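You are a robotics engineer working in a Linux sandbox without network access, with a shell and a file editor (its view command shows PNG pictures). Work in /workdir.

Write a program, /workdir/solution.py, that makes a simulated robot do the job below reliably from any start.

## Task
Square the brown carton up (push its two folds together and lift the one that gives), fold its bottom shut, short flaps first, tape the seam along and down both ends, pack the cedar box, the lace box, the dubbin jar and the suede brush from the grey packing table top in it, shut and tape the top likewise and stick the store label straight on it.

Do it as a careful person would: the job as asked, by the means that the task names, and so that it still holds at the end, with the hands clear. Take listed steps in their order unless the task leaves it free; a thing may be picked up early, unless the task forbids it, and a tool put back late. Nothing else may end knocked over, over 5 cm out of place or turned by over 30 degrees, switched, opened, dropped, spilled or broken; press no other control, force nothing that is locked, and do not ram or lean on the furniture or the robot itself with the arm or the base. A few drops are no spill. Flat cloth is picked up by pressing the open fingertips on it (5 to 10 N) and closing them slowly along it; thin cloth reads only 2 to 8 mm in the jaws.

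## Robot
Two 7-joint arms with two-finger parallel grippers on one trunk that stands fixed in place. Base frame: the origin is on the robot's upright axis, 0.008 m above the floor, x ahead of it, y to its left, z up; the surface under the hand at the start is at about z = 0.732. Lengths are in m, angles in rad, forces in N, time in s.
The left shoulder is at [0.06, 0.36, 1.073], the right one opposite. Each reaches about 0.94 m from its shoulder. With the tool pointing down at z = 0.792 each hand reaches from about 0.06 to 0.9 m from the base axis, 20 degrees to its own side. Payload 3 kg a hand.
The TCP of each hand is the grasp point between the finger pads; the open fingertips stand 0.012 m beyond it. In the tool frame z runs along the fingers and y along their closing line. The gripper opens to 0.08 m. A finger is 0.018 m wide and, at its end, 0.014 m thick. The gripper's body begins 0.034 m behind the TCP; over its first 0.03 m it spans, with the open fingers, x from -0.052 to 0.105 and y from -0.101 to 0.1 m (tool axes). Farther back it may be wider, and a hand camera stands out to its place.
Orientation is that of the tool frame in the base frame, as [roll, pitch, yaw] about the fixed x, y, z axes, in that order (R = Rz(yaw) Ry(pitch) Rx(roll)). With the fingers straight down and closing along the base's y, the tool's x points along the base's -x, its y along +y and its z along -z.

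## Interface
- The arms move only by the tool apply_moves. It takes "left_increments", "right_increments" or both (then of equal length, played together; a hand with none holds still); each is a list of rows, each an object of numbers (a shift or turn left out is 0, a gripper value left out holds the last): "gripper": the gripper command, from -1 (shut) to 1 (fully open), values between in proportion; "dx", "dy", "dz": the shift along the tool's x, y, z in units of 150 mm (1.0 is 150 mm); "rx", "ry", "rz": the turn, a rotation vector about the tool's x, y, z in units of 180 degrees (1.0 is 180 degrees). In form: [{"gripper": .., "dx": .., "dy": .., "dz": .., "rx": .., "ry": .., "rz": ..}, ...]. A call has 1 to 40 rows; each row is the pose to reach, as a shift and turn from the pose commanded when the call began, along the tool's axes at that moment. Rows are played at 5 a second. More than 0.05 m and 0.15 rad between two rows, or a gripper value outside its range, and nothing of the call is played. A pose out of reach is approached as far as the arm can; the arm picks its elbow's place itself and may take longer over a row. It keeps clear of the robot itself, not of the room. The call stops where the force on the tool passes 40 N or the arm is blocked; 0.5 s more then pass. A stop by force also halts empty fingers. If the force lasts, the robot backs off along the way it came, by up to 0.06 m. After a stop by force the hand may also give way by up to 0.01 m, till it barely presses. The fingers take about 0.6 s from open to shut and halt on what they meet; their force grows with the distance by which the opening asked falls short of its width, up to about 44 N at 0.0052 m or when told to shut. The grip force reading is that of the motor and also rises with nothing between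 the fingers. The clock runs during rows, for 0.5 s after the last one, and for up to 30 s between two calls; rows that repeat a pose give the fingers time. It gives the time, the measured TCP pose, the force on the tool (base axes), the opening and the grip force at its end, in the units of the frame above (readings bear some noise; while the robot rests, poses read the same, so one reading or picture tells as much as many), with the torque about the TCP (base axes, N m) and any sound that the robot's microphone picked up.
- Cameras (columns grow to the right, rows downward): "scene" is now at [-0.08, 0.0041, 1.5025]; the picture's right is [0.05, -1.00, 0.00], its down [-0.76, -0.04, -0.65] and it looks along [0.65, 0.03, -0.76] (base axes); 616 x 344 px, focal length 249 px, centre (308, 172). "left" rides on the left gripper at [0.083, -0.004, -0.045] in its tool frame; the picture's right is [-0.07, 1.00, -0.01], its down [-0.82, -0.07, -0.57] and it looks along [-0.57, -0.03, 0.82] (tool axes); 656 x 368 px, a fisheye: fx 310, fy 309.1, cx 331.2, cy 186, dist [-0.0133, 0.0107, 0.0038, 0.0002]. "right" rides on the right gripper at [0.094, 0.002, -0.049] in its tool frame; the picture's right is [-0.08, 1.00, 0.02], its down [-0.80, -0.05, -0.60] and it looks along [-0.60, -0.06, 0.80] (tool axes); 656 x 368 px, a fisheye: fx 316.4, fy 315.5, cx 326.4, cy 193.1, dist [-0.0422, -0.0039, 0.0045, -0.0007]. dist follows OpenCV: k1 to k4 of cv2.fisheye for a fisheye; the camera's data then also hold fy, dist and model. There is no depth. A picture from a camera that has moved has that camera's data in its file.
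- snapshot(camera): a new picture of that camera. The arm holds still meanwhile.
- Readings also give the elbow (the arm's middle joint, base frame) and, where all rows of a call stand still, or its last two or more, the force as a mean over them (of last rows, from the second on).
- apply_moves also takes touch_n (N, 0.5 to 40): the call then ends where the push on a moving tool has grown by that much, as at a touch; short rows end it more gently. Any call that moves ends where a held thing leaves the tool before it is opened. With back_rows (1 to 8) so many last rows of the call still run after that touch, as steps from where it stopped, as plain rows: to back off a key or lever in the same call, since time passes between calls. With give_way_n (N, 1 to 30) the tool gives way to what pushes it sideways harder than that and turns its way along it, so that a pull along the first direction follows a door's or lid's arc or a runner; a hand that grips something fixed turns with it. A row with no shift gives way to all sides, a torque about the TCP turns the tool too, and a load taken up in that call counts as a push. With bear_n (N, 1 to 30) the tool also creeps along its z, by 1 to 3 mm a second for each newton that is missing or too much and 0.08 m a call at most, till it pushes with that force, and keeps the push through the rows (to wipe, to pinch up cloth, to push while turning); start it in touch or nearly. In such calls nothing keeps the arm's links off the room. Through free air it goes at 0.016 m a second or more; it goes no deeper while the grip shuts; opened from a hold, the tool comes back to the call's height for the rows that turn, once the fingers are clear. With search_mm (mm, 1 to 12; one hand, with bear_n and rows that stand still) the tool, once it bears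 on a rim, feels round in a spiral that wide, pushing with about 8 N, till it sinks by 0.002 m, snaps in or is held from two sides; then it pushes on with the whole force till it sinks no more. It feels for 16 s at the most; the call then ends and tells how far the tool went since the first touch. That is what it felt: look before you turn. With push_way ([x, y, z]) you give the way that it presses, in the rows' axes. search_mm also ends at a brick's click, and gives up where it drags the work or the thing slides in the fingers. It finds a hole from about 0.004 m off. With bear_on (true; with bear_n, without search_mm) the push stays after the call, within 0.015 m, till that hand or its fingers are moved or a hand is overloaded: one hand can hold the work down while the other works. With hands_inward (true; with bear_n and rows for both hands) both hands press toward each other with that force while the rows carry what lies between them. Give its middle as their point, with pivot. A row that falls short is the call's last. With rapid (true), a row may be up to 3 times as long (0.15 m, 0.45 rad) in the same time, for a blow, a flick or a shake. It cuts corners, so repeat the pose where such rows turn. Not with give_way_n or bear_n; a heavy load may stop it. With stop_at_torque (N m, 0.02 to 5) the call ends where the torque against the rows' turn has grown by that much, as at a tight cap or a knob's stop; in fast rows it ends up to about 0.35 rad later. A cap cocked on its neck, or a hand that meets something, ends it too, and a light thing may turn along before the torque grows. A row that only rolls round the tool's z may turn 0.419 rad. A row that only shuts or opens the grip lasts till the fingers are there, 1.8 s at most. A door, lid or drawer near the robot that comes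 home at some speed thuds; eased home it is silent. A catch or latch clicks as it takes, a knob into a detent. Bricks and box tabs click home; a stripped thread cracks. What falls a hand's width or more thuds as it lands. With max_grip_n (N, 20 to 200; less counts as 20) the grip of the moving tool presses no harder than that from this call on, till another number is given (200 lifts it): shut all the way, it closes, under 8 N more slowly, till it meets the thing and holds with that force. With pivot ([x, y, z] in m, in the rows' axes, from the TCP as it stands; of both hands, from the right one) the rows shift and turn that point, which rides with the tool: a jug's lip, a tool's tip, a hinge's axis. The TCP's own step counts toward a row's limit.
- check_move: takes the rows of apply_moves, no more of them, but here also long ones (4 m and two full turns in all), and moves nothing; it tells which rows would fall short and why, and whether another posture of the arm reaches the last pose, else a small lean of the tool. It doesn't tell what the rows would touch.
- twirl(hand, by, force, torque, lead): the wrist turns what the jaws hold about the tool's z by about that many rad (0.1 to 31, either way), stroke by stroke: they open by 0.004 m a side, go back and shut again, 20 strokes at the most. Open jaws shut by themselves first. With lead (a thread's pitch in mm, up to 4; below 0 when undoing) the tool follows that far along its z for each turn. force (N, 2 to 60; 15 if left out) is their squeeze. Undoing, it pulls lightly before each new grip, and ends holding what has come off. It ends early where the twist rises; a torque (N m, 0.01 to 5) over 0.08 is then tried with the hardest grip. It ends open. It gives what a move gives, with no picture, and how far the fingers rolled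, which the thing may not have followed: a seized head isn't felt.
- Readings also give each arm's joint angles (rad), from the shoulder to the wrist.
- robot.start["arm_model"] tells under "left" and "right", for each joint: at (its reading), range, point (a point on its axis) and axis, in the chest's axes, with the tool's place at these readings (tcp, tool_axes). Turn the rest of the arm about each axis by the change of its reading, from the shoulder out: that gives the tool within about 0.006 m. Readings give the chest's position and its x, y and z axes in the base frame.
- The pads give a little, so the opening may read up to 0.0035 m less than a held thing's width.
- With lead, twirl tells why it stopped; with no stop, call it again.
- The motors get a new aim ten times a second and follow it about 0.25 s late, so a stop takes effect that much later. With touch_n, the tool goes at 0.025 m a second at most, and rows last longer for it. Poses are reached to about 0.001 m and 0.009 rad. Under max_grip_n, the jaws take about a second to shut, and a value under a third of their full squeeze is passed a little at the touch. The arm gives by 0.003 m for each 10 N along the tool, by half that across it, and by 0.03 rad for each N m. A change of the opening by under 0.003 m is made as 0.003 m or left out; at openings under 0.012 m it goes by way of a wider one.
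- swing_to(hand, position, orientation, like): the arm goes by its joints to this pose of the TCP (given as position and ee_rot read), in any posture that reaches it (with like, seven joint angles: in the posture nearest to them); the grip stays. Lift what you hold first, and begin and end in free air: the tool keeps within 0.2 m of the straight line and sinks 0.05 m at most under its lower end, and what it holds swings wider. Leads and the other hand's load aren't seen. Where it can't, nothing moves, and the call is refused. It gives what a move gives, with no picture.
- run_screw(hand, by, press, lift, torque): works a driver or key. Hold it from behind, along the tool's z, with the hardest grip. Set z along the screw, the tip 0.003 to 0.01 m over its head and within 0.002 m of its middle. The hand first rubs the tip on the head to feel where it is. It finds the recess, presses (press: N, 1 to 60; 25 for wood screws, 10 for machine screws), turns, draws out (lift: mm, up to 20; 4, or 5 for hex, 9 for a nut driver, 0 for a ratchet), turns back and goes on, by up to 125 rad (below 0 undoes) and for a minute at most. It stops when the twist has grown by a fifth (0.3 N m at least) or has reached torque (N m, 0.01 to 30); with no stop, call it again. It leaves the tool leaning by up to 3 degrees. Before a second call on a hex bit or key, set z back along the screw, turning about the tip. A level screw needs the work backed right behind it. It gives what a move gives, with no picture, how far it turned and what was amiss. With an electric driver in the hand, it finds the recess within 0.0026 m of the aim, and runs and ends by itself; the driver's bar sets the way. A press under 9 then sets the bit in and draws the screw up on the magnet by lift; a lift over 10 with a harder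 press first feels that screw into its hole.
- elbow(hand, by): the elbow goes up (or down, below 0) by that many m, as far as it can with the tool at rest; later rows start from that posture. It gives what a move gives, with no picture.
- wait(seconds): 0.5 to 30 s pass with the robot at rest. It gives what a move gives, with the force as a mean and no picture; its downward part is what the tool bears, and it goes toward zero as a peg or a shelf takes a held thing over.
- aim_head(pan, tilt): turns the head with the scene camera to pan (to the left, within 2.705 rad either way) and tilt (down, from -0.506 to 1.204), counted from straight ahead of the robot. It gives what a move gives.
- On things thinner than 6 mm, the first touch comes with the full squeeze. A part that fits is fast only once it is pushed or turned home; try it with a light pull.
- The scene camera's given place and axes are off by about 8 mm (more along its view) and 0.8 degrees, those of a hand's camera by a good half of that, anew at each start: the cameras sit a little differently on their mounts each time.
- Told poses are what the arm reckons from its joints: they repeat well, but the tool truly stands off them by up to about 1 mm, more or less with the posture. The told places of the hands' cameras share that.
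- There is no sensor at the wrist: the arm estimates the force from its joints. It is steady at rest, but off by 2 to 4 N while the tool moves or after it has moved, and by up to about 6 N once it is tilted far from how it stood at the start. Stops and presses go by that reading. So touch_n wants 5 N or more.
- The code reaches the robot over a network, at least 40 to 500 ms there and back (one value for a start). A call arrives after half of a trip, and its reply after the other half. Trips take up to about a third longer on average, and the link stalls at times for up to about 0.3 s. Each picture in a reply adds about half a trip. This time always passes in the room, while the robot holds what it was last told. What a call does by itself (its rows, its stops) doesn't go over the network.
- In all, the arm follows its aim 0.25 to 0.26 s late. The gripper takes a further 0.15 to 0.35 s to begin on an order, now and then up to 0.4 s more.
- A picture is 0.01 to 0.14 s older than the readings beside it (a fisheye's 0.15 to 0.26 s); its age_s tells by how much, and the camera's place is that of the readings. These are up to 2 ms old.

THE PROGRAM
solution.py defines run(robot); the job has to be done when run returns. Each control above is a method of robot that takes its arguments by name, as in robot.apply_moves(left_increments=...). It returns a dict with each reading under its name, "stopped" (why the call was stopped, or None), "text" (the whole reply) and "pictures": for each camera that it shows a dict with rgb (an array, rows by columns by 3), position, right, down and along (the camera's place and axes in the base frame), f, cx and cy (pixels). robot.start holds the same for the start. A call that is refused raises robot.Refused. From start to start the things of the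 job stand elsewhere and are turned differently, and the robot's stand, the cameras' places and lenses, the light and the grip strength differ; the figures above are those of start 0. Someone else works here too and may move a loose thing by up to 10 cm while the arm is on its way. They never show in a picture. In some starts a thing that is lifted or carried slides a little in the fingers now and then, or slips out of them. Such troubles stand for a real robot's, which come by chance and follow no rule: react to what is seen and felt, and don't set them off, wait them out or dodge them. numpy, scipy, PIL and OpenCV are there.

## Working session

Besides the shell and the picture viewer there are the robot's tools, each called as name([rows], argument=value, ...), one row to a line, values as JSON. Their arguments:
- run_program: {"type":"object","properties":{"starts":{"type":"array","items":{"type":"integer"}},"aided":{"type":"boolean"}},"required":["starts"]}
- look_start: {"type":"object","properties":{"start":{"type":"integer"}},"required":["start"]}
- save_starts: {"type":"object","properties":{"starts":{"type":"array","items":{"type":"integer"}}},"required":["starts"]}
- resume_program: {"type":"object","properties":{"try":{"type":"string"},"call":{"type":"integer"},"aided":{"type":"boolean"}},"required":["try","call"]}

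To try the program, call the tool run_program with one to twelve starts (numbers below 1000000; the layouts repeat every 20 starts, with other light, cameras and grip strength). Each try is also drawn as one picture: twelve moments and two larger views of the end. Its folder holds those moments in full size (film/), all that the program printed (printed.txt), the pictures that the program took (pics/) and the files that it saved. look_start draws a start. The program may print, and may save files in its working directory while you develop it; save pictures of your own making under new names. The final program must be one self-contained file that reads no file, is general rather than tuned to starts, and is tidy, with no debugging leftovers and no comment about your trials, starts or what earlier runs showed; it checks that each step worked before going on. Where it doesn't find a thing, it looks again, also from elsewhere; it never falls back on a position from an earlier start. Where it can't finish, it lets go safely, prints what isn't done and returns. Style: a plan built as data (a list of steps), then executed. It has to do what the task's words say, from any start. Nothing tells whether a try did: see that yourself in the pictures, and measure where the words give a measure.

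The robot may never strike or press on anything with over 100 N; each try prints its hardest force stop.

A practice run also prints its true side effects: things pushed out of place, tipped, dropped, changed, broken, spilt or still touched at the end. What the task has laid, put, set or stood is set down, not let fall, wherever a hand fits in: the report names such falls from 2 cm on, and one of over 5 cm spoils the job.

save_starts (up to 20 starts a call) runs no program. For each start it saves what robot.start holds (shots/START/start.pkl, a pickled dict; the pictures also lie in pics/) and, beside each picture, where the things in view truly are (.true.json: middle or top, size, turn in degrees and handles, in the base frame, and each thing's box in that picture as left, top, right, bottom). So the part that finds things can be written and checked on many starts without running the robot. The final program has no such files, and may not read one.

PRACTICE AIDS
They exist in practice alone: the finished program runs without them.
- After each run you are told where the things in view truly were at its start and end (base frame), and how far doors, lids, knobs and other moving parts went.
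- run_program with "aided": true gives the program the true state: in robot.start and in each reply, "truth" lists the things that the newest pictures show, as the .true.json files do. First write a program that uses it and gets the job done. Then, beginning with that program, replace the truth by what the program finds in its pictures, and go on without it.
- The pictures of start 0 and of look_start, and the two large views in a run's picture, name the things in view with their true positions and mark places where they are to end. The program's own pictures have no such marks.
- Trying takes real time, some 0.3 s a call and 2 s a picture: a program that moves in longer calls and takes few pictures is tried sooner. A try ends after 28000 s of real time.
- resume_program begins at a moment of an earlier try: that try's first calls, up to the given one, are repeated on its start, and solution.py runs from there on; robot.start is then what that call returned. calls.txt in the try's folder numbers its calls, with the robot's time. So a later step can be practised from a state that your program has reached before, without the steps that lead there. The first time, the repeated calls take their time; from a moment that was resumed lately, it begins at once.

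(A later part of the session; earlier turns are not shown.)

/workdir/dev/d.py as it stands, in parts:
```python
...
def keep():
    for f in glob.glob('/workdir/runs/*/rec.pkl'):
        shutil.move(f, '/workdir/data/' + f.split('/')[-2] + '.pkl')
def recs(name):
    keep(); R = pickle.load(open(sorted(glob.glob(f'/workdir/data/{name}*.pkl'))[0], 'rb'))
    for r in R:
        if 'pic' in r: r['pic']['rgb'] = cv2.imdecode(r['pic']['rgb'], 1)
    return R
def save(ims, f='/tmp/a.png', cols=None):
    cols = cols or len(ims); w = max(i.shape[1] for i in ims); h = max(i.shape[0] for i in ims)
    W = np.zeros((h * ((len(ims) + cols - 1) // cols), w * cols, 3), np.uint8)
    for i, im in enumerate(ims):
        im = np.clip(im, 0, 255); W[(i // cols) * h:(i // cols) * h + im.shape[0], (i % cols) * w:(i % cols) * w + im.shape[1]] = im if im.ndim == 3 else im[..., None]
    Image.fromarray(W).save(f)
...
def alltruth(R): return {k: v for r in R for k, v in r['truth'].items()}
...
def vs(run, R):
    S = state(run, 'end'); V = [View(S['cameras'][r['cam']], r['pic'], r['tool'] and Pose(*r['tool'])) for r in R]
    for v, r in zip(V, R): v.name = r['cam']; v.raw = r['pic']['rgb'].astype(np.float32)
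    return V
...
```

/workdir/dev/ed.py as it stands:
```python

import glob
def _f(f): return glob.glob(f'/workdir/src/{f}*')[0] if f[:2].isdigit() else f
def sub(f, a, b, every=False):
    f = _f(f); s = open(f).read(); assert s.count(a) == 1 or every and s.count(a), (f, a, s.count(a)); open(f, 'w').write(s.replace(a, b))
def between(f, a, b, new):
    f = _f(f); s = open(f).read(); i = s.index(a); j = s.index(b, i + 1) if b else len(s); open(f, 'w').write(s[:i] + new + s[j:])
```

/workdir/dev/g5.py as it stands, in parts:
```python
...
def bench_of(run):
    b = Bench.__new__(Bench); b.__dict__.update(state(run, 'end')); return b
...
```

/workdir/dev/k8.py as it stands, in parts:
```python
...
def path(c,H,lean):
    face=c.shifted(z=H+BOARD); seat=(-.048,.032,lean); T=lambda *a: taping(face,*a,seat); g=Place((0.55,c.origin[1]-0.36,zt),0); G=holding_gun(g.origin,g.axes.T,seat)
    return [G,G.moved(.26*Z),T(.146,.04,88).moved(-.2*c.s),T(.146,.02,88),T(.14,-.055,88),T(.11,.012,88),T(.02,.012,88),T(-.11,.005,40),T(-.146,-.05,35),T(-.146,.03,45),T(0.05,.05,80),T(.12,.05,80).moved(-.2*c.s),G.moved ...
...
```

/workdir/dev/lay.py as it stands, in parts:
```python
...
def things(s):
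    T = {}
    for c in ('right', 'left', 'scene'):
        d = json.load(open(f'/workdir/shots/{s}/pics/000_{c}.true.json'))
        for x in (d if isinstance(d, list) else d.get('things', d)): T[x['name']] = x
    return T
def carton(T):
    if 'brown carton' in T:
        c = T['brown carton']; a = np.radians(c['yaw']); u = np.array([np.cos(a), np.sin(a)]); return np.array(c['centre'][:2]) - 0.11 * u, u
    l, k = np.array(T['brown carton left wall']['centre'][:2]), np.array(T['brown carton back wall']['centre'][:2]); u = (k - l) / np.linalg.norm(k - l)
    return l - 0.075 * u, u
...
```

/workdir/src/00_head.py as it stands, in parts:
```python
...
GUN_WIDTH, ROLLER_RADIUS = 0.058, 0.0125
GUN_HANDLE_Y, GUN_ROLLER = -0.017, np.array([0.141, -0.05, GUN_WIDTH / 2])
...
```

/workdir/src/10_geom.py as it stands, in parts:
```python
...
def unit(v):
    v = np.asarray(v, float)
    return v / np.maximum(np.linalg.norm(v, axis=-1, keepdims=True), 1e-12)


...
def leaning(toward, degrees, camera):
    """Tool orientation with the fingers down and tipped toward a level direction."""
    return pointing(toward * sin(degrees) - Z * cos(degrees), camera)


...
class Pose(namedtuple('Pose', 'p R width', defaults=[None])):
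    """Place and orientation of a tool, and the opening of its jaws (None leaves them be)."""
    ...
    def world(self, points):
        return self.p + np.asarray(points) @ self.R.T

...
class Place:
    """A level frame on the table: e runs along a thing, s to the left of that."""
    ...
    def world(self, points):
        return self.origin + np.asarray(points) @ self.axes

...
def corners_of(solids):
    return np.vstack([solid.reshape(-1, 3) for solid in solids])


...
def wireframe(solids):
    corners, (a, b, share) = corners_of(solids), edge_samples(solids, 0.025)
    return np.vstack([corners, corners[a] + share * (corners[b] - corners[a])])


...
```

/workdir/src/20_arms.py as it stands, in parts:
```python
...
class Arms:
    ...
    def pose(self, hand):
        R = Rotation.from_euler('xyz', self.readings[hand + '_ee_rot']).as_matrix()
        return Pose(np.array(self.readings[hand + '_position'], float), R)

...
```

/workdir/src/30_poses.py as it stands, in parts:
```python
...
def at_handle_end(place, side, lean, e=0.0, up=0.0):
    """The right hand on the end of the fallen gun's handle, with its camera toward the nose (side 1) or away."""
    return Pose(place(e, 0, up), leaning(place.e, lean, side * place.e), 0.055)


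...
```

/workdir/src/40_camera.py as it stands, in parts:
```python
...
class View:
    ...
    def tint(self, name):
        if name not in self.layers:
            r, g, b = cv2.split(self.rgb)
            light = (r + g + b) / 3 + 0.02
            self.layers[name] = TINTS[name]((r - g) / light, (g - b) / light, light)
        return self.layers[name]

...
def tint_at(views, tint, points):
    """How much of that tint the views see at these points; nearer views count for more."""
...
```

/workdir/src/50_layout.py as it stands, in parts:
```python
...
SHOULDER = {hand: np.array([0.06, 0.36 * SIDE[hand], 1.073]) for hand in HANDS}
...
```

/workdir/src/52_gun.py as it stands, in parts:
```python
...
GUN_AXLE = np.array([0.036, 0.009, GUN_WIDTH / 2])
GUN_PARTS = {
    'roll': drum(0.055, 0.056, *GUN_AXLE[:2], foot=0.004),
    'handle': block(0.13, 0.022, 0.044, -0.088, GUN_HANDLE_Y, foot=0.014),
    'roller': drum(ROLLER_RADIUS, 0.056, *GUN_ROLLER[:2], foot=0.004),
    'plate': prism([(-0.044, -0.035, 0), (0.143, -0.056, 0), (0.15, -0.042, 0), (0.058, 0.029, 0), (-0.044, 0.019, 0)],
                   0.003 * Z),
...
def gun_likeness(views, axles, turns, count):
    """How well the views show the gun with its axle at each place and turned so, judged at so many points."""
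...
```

View /tmp/a.png

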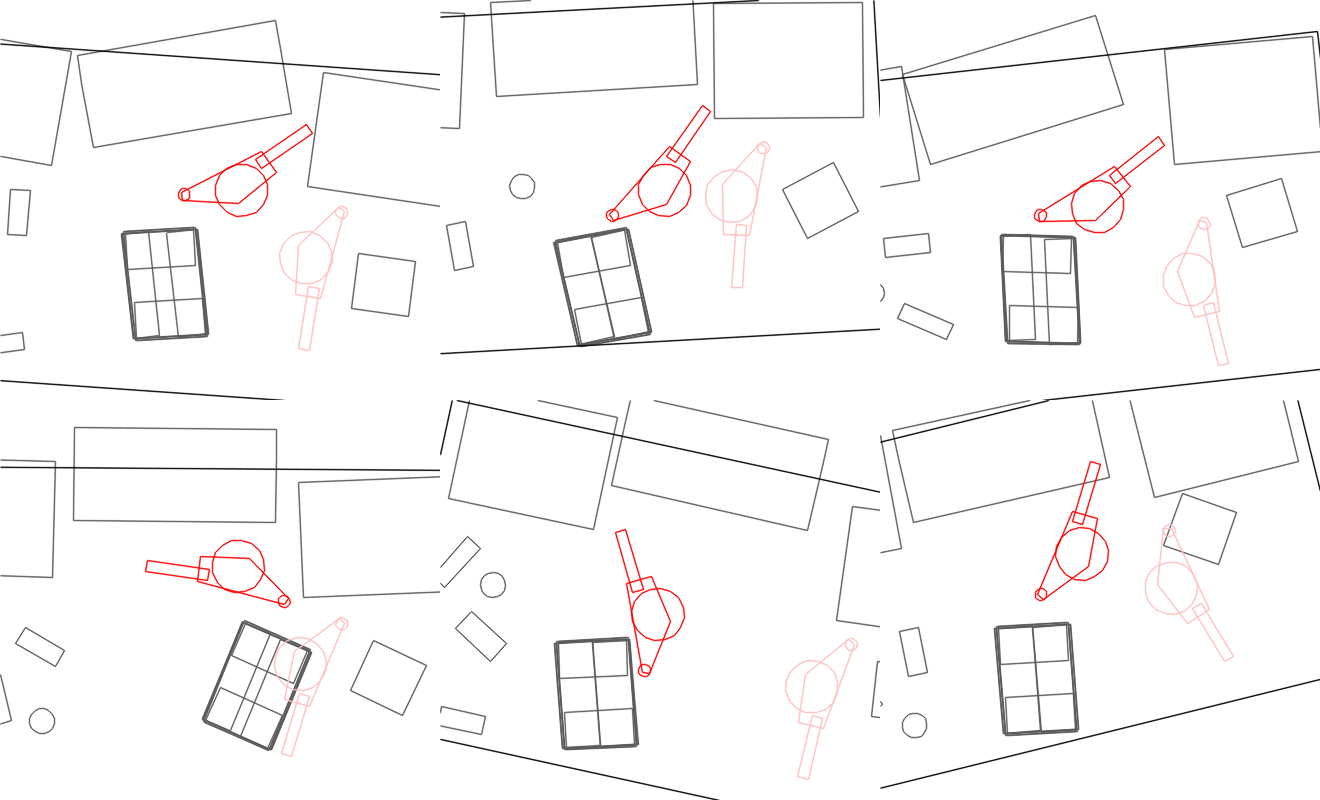

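```bash
cd /workdir && grep -E '^(LIKE|FALLEN)' runs/116_start155/log.txt | cut -c1-140 | head -14; sed -n '/^TINTS/,/^class Camera/p' src/40_camera.py | head -40; sed -n '/^class View/,/def pixels/p' src/40_camera.py; grep -n 'def tint' -A16 src/40_camera.py | head -50; cat > /tmp/p.py <<'E'
exec(open('/workdir/dev/d.py').read())
ims=[]
for run, calls in (('116_start155', (219, 228, 263)), ('116_start160', (330,))):
    R = recs(run)
    for c in calls:
        r = [x for x in R if x['call'] <= c and x['cam'] != 'scene'][-2:]; V = vs(run, r)
        for v in V: ims += [cv2.resize(v.rgb * (255 if v.rgb.max() < 5 else 1), None, fx=.5, fy=.5), cv2.resize(np.dstack([v.tint('scarlet'), v.tint('orange'), 0*v.tint('orange')]) * 255, None, fx=.5, fy=.5)]
save(ims, cols=4)
E
python3 /tmp/p.py
```

```text
LIKE 0.073
LIKE 0.042
FALLEN (array([ 0.5  , -0.241,  0.77 ]), -143, array([ 0.08,  0.07, -0.99])) [[0.494, -0.24, 0.768], -144.0, 176, 196]
LIKE 0.251
LIKE 0.014
FALLEN None [[0.534, -0.264, 0.77], 5.0, 0, 219]
LIKE 0.047
LIKE 0.048
FALLEN (array([ 0.448, -0.284,  0.799]), -158, array([ 0.1 , -0.33, -0.94])) [[0.534, -0.264, 0.77], 5.0, 0, 228]
LIKE 0.029
LIKE 0.014
FALLEN None [[0.308, -0.321, 0.77], -12.0, 0, 263]
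LIKE 0.113
LIKE 0.01
TINTS = {
    'edge': lambda u, w, light: ramp(sum(ndimage.gaussian_gradient_magnitude(x, 2) for x in (u, w, np.log(light))),
                                     0.008, 0.04),
    'paper': lambda u, w, light: ramp(np.hypot(u, w), 0.26, 0.16) * ramp(light, 0.35, 0.5),
    'tan': lambda u, w, light: ramp(w, 0.09, 0.22) * ramp(u, -0.06, 0.02) * ramp(u - w, 0.4, 0.2),
    'wood': lambda u, w, light: ramp(w, 0.06, 0.14) * ramp(u, -0.06, 0) * ramp(u - w, 0.3, 0.1) * ramp(light, 0.5, 0.8),
    'orange': lambda u, w, light: ramp(u + w, 0.75, 0.95) * ramp(w, 0.2, 0.35),
    'red': lambda u, w, light: ramp(u - w, 0.06, 0.3) * ramp(u, 0.05, 0.15),
    'scarlet': lambda u, w, light: ramp(u - w, 0.4, 0.7) * ramp(u, 0.4, 0.6),
    'blue': lambda u, w, light: ramp(-u - w, 0.08, 0.3) * ramp(w, 0.05, 0),
    'green': lambda u, w, light: ramp(w - u, 0.1, 0.35) * ramp(u, 0.02, -0.04) * ramp(w, 0, 0.08),
    'dark': lambda u, w, light: ramp(light, 0.85, 0.5) * ramp(np.hypot(u, w), 0.6, 0.35),
}
# Mixes of r, g and b in which a tint stands out against the table, shadows or not.
CONTRASTS = {'tan': (0.4, 0.6, -1), 'red': (1, -1.5, 0.5), 'scarlet': (0.5, -1, 0.5), 'blue': (-0.7, -0.3, 1),
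             'green': (-1, 1.5, -0.5), 'white': (0.15, 0.15, 0.15), 'paper': (-0.1, 0, 0.4)}


def table_hue(hues):
    """Of many hues, the one that is both common and pale."""
    alike = np.linalg.norm(hues[:, None] - hues, axis=2) < 0.035
    return np.median(hues[alike[np.argmax(alike.sum(1) * (0.7 - np.ptp(hues, axis=1)))]], axis=0)


class Camera:
class View:
    """One picture, with the pose of the hand that carried the camera."""

    def __init__(self, camera, picture, tool=None):
        self.camera, self.tool, self.layers = camera, tool, {}
        self.told_position = np.array(picture['position'], float)
        self.told_axes = np.array([picture['right'], picture['down'], picture['along']], float)
        self.focal = np.array([picture['f'], picture.get('fy', picture['f'])], float)
        self.centre = np.array([picture['cx'], picture['cy']], float)
        self.fisheye = np.r_[1, picture['dist']][::-1] if picture.get('model') == 'fisheye' else None
        self.rgb = cv2.GaussianBlur(np.asarray(picture['rgb'], np.float32), (0, 0), 0.6) + 1
        hues, light = self.rgb / self.rgb.mean(2, keepdims=True), self.rgb.mean(2)
        if camera.hue is None:
            pixels = self.pixels(patch(0.3, 1.0, TABLE_HEIGHT, e=0.6, count=(15, 40)))
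            column, row = pixels[self.shows(pixels)].astype(int).T
            camera.hue = table_hue(np.vstack([np.ones(3), hues[row, column]]))
        grey = (np.abs(hues - camera.hue).max(2) < 0.04) & (light > 50)
        self.rgb /= camera.hue * np.median(np.append(light[grey], 150))

    @property
    def position(self):
        return self.told_position + self.camera.error[:3] @ self.told_axes

    @property
    def axes(self):
        return cv2.Rodrigues(self.camera.error[3:])[0] @ self.told_axes

    def pixels(self, points):
76:    def tint(self, name):
77-        if name not in self.layers:
78-            r, g, b = cv2.split(self.rgb)
79-            light = (r + g + b) / 3 + 0.02
80-            self.layers[name] = TINTS[name]((r - g) / light, (g - b) / light, light)
81-        return self.layers[name]
82-
83-    def contrast(self, name):
84-        return np.maximum(self.rgb @ np.float32(CONTRASTS[name]), -0.02)
85-
86-
87-def sample(image, pixels):
88-    return ndimage.map_coordinates(image, [pixels[..., 1], pixels[..., 0]], order=1, mode='nearest')
89-
90-
91:def tint_at(views, tint, points):
92-    """How much of that tint the views see at these points; nearer views count for more."""
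93-    total, weights = 0, 1e-9
94-    for view in views:
95-        pixels = view.pixels(points)
96-        sight = view.position - points
97-        weight = view.shows(pixels) * np.abs(sight[..., 2]) / np.linalg.norm(sight, axis=-1) ** 3
98-        total, weights = total + weight * sample(view.tint(tint), pixels), weights + weight
99-    return total / weights
100-
101-
102-def search(views, marks, around, reach, turns, cell, allowed=None):
103-    """The place within reach (e, s) of another that best shows the marks (tint, weight, points), and its score."""
104-    pad = int(max(np.linalg.norm(points[:, :2], axis=1).max() for _, _, points in marks) / cell) + 1
105-    e, s = (np.arange(-int(r / cell) - pad, int(r / cell) + pad + 1) * cell for r in reach)
106-    maps = {key: tint_at(views, key[0], around.world(lattice(e, s, key[1]))).astype(np.float32)
107-            for key in {(tint, points[0, 2]) for tint, _, points in marks}}
```

View /tmp/a.png

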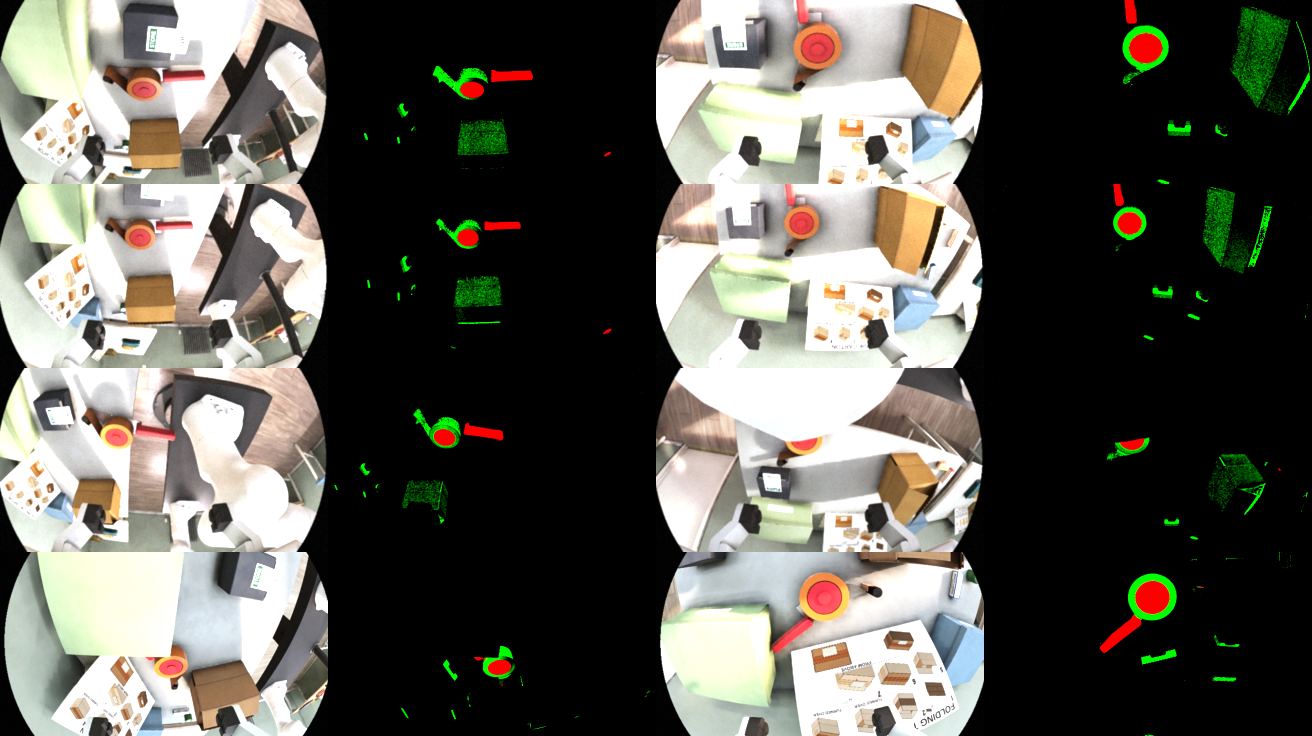

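```bash
cd /workdir && cat > /tmp/e.py <<'E'
exec(open('dev/ed.py').read())
between('52', 'def find_fallen_gun', 'def handle_end', '''def likeliest_gun(views, table, spots, part, random):
    """Breed poses, from random ones that have that part of the gun at the spots. Returns the best likeness and pose."""
    brood, corners = 500, corners_of(GUN_PARTS.values()) - GUN_AXLE

    def above_table(axles, turns):
        sunk = table.origin[2] - axles[:, 2] - (turns.as_matrix()[:, 2] @ corners.T).min(1)
        return axles + np.outer(np.maximum(sunk, 0), Z), turns

    turns = Rotation.from_euler('xyz', random.normal(size=(len(spots), 3)) * (9, 0.4, 9))
    axles, turns = above_table(spots - turns.apply(part - GUN_AXLE), turns)
    likeness = gun_likeness(views, axles, turns, 100)
    for spread in np.geomspace(1, 0.05, 20):
        parents = np.argsort(-likeness)[np.arange(brood) % int(100 * spread)]
        change = random.normal(size=(brood, 6)) * np.linspace(0, spread, brood)[:, None]
        quarters = random.integers(1, 4, brood) * (np.arange(brood) % 5 == 4)
        turn = change[:, 3:] * (0.6, 0.2, 0.2) + np.outer(quarters, np.pi / 2 * unit(part - GUN_AXLE))
        axles, turns = above_table(axles[parents] + 0.02 * change[:, :3], turns[parents] * Rotation.from_rotvec(turn))
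        likeness = gun_likeness(views, axles, turns, int(150 / spread ** 0.5))
    R = turns[likeness.argmax()].as_matrix()
    return likeness.max(), Pose(axles[likeness.argmax()] - R @ GUN_AXLE, R)


def find_fallen_gun(views, table):
    """The pose that looks most like the gun, with its handle or its hub on something scarlet; or None."""
    random = np.random.default_rng(0)
    spots = table.world(np.mgrid[-0.1:0.6:0.01, -0.65:0.65:0.01, 0.02:0.3:0.015].reshape(3, -1).T)
    redness = np.mean([tint_at([view], 'scarlet', spots) for view in views], axis=0) ** 5 + 1e-12
    spots = random.choice(spots, 6000, p=redness / redness.sum())
    parts = [(-0.11, GUN_HANDLE_Y, GUN_WIDTH / 2), (-0.06, GUN_HANDLE_Y, GUN_WIDTH / 2), (*GUN_AXLE[:2], GUN_WIDTH)]
    likeness, gun = max((likeliest_gun(views, table, spots, part, random) for part in parts), key=lambda bred: bred[0])
    log('LIKE', likeness.round(3))  # DEV
    return gun if likeness > 0.008 * len(views) else None


''')
E
cp src/52_gun.py /tmp/52_old.py; python3 /tmp/e.py; sed -n 36,42p src/52_gun.py; nproc
cat > dev/g6.py <<'E'
exec(open('/workdir/dev/g5.py').read().split("if __name__")[0])
import re, time, multiprocessing as mp
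LK = []
def log(*a): LK.append(a[1])
def one(run):
    R = recs(run); b = bench_of(run); out = []; lines = open(f'/workdir/runs/{run}/log.txt').read().splitlines()
    for i, l in enumerate(lines):
        if l.startswith('FALLEN') and lines[i-2].startswith('  #') and ' L187' in lines[i-2] + lines[i-3]:
            c = max(int(re.match(r'  #(\d+)', x).group(1)) for x in lines[i-3:i] if ' L1875' in x) + 1
            r = [x for x in R if x['call'] <= c and x['cam'] != 'scene'][-4:]; T = alltruth(r).get('red tape gun')
            if not T: continue
            res = []
            for V in (vs(run, r[:2]), vs(run, r)):
                t = time.time(); g = find_fallen_gun(V, b.things['table'])
                res.append(g and (round(1000 * np.linalg.norm(g.world([0, 0, 0.029]) - T['centre'])), round(np.degrees(np.arccos(g.R[2, 2])) - T.get('tilt', 0)), float(LK[-1])))
            out.append((run[-3:], c, T.get('tilt', 0), *res, round(time.time() - t, 1)))
    return out
with mp.Pool(4) as p: O = sum(p.map(one, [os.path.basename(d) for d in sorted(glob.glob('/workdir/runs/116_*'))], 1), [])
print(len(O), 'wide bad', sum(not o[3] or o[3][0] > 80 for o in O), 'time', np.mean([o[-1] for o in O]), 'median', np.median([o[4][0] for o in O if o[4]]))
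for o in O:
    if not o[4] or o[4][0] > 14 or abs(o[4][1]) > 12: print(o)
E
python3 -c "exec(open('dev/d.py').read()); keep()"; OMP_NUM_THREADS=1 OPENBLAS_NUM_THREADS=1 timeout 570 python3 dev/g6.py
```

```text
        likeness = (facing * (np.where(scarlet, red, orange * (1 - red)) - 0.4)).mean(1)
        total += np.maximum(likeness, likeness / 4)      # something may hide the gun from this view
    return total


def likeliest_gun(views, table, spots, part, random):
    """Breed poses, from random ones that have that part of the gun at the spots. Returns the best likeness and pose."""
2
```

```bash
cd /workdir && sed -i 's/mp.Pool(4)/mp.Pool(2)/' dev/g6.py && (OMP_NUM_THREADS=1 OPENBLAS_NUM_THREADS=1 nohup python3 dev/g6.py > /tmp/g6.txt 2>&1 &) ; sed -n '/def shift/,$p' src/20_arms.py; sed -n '/^class Pose/,/^def prism/p' src/10_geom.py | head -90; sed -n '/^def clearance/,/^def first_hit/p' src/10_geom.py; grep -n 'def pointing' -A6 src/10_geom.py; grep -n 'def wireframe' -A6 src/10_geom.py
```

```text
    def shift(self, hand, by, width=None, **options):
        return self.move(hand, self.aim[hand].moved(by).jaws(width), **options)

    def settle(self, *hands):
        """In free air a hand is where it was told to be."""
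        for hand in hands:
            self.aim[hand] = self.pose(hand)

    def repose(self, hand, joints):
        """Bring an arm into the posture nearest to these joint angles (rad), if it can, with the hand where it is."""
        aim = self.aim[hand]
        with contextlib.suppress(Blocked):
            self.call('swing_to', hand=hand, position=aim.p.tolist(), like=[float(angle) for angle in joints],
                      orientation=Rotation.from_matrix(aim.R).as_euler('xyz').tolist())

    def straighten(self, hand):
        """The elbow wanders as an arm works: bring it back in line with the hand."""
        joints = self.readings[hand + '_joint angles']
        if abs(joints[2]) > 0.25:
            self.repose(hand, (joints[0] + joints[2], 0, 0, *joints[3:]))

    def back_off(self, hand):
        self.shift(hand, 0.005 * Z - 0.035 * self.aim[hand].R[:, 2], step=0.01)

    def shut(self, hand, force=200):
        """Shut the jaws, and tell how wide they stay."""
        opening = self.width(hand)
        self.holds[hand] = Hold(0, lambda: self.release(hand, opening))
        self.shift(hand, 0, width=0, hold=4, max_grip_n=force)
        return self.width(hand)

    def pinch_flap(self, hand):
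        expect(self.shut(hand) > 0.001, 'the flap is not between the fingers')
        self.holds[hand] = self.holds[hand]._replace(least_width=0.001)

    def put_back(self, hand):
        if self.holds[hand]:
            self.holds[hand].put_back()

    def check_hold(self, hand):
        if self.holds[hand] and self.width(hand) < self.holds[hand].least_width:
            self.holds[hand] = None
            raise Slipped(f'the {hand} hand is empty')

    def release(self, hand, *widths):
        self.holds[hand] = None
        self.move(hand, *[self.aim[hand].jaws(width) for width in widths], hold=2, max_grip_n=200)

    def bear(self, hand, newtons):
        """Press down with that force; it stays on while the other hand works."""
        aim = self.aim[hand]
        self.move(hand, aim, hold=5, bear_n=newtons, bear_on=True, push_way=[float(v) for v in aim.R.T @ -Z])
        self.aim[hand] = Pose(self.pose(hand).p - 0.0003 * newtons * Z, aim.R)


class Pose(namedtuple('Pose', 'p R width', defaults=[None])):
    """Place and orientation of a tool, and the opening of its jaws (None leaves them be)."""

    def moved(self, shift):
        return self._replace(p=self.p + shift)

    def world(self, points):
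        return self.p + np.asarray(points) @ self.R.T

    def put(self, solids):
        return [self.world(solid) for solid in solids]

    def jaws(self, width):
        return self._replace(width=width)


class Place:
    """A level frame on the table: e runs along a thing, s to the left of that."""

    def __init__(self, origin, yaw):
        self.origin, self.yaw = np.array(origin, float), float(yaw)
        self.e = np.array([cos(yaw), sin(yaw), 0.0])
        self.s = np.array([-sin(yaw), cos(yaw), 0.0])
        self.axes = np.array([self.e, self.s, Z])
        self.values = np.array([*self.origin, self.yaw])

    def __call__(self, e=0.0, s=0.0, z=0.0):
        return self.origin + e * self.e + s * self.s + z * Z

    def world(self, points):
        return self.origin + np.asarray(points) @ self.axes

    def put(self, solids):
        return [self.world(solid) for solid in solids]

    def local(self, points):
        return (np.asarray(points) - self.origin) @ self.axes.T

    def moved(self, shift):
        return Place(self.origin + shift, self.yaw)

    def shifted(self, e=0.0, s=0.0, z=0.0, turn=0.0):
        return Place(self(e, s, z), self.yaw + turn)

    def toward(self, other, share, turn_share=None):
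        turn = wrap(other.yaw - self.yaw) * (share if turn_share is None else turn_share)
        return Place(self.origin + share * (other.origin - self.origin), self.yaw + turn)

    def distance(self, other):
        return float(np.linalg.norm((self.origin - other.origin)[:2]))

    def near(self, other, distance, turn):
        return self.distance(other) < distance and abs(wrap(self.yaw - other.yaw)) < turn


ORIGIN = Place((0, 0, 0), 0)


def lattice(e, s, z=0.0):
    return np.stack(np.broadcast_arrays(np.reshape(e, (-1, 1)), np.reshape(s, (1, -1)), z), -1).astype(float)


def patch(length, width, z, e=0.0, s=0.0, count=(5, 3)):
    return lattice(e + length * np.linspace(-0.5, 0.5, count[0]),
                   s + width * np.linspace(-0.5, 0.5, count[1]), z).reshape(-1, 3)


def border(length, width, z, count=(8, 5)):
    return np.vstack([patch(length, width, z, count=(count[0], 2)),
                      patch(length, 0.6 * width, z, count=(2, count[1] - 2))])


def ring(radius, z, e=0.0, s=0.0, count=16):
    angles = np.arange(count) * 360 / count
    return np.column_stack([e + radius * cos(angles), s + radius * sin(angles), np.full(count, z)])


def prism(base, rise):
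def clearance(points, solids):
    """The least gap between each set of points and the solids. Heights are better known, so they count threefold."""
    scale = np.array([1, 1, 3])
    return np.min([(points @ (normals * scale).T + offsets).max(-1).min(-1)
                   for normals, offsets in (planes_of(solid * scale) for solid in solids)], axis=0)


32:def pointing(fingers, camera):
33-    """Tool orientation with the fingers along one direction and the camera toward another."""
34-    z = unit(fingers)
35-    x = unit(camera - np.dot(camera, z) * z)
36-    return np.column_stack([x, np.cross(z, x), z])
37-
38-
166:def wireframe(solids):
167-    corners, (a, b, share) = corners_of(solids), edge_samples(solids, 0.025)
168-    return np.vstack([corners, corners[a] + share * (corners[b] - corners[a])])
169-
170-
171-def first_hit(solids, eye, points):
172-    """How far along the way from the eye to each point the solids are met (1: at the point, inf: never)."""
```

```bash
cd /workdir && grep -n '^CARTON' runs/116_start111/log.txt | tail -n 4 | cut -c1-140; grep -A7 "REMEDY stroke ('left'" runs/116_start111/log.txt | cut -c1-170; cat > /tmp/p.py <<'E'
exec(open('/workdir/dev/g5.py').read().split("if __name__")[0])
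b = bench_of('116_start159')
def wrist(hand, pose):
    z = pose.R[:, 2]; back = SHOULDER[hand] - pose.p
    return pose.p - 0.207 * z + 0.088 * unit(back - (back @ z) * z)
p = at_handle_end(Place((0.819, 0.037, 0.847), -164), -1, -35); w = wrist('right', p); C = wireframe(b.carton.solids); k = np.linalg.norm(C - w, axis=1).argmin(); print(w, C[k] - w, np.linalg.norm(C[k] - w))
b = bench_of('116_start152')
for lean in (15, 30):
    o = unit((np.array([0.843, 0, 0]) - SHOULDER['right']) * [1, 1, 0]); p = Pose(np.array([0.843, 0, 0.845]), leaning(o, lean, o)); w = wrist('right', p); C = wireframe(b.carton.solids); k = np.linalg.norm(C - w, axis=1).argmin(); print(w, C[k] - w, np.linalg.norm(C[k] - w))
E
python3 /tmp/p.py; cat /tmp/g6.txt
```

```text
127:CARTON on flaps [0.548 0.07 ] 7.0 87.0 [61 90 45 90] agr 0.70 0.53 0.70 0.53 | true [0.548 0.069 0.871] yaw 7.0 tilt 90 bbf=46 bw=92 fbf
158:CARTON on flaps [0.542 0.068] 6.7 85.9 [54 90 53 90] agr 0.70 0.60 0.70 0.60 | true [0.544 0.068 0.871] yaw 7.0 tilt 90 bbf=53 bw=92 fbf
279:CARTON on flaps [0.556 0.005] 7.3 86.7 [63 90 53 90] agr 0.15 0.13 0.72 0.51 | true [0.554 0.004 0.871] yaw 7.0 tilt 90 bbf=53 bw=92 fbf
397:CARTON on flaps [ 0.542 -0.117] -22.3 88.3 [62 90 53 90] agr 0.09 0.12 0.77 0.59 | true [ 0.542 -0.119  0.871] yaw -22.0 tilt 90 bbf=53 
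REMEDY stroke ('left', array([-0.046, -0.02 ,  0.   ]))
  #371 t859 L1628 l* [0.827 0.117 0.9  ] F[1 0 0] w0.0 r [ 0.381 -0.471  1.147] F[2 0 0] w79.7 
  #372 t861 L1629 l* [0.827 0.117 0.871] F[-2 -2  2] w0.0 r [ 0.381 -0.471  1.147] F[2 0 0] w79.7 
  #373 t865 L1630 l* [0.783 0.097 0.866] F[-1  0  9] w0.0 r [ 0.381 -0.471  1.147] F[ 0  0 -1] w79.7 
  #374 t867 L1632 l* [0.783 0.097 1.025] F[ 1  1 -1] w0.0 r [ 0.381 -0.471  1.147] F[1 0 0] w79.7 
  #375 t872 L1868 l* [0.38 0.47 1.15] F[0 0 2] w79.9 r* [ 0.381 -0.471  1.147] F[1 0 0] w79.7 
FIND leaflet [ 0.884  0.056 -1.45 ] [1.26 0.71] [-94.   4.]
FIND label [  0.522  -0.374 155.083] [3.22 1.  ] [-1.  0.]
[ 0.6458 -0.0397  0.9683] [-0.0371  0.0626 -0.0614] 0.09525653997084345
[ 0.7171 -0.0579  1.0222] [-0.0003  0.0626 -0.1008] 0.11864563491330987
[ 0.6797 -0.0751  0.9803] [-0.0104  0.0724 -0.0624] 0.09612787664863984
```

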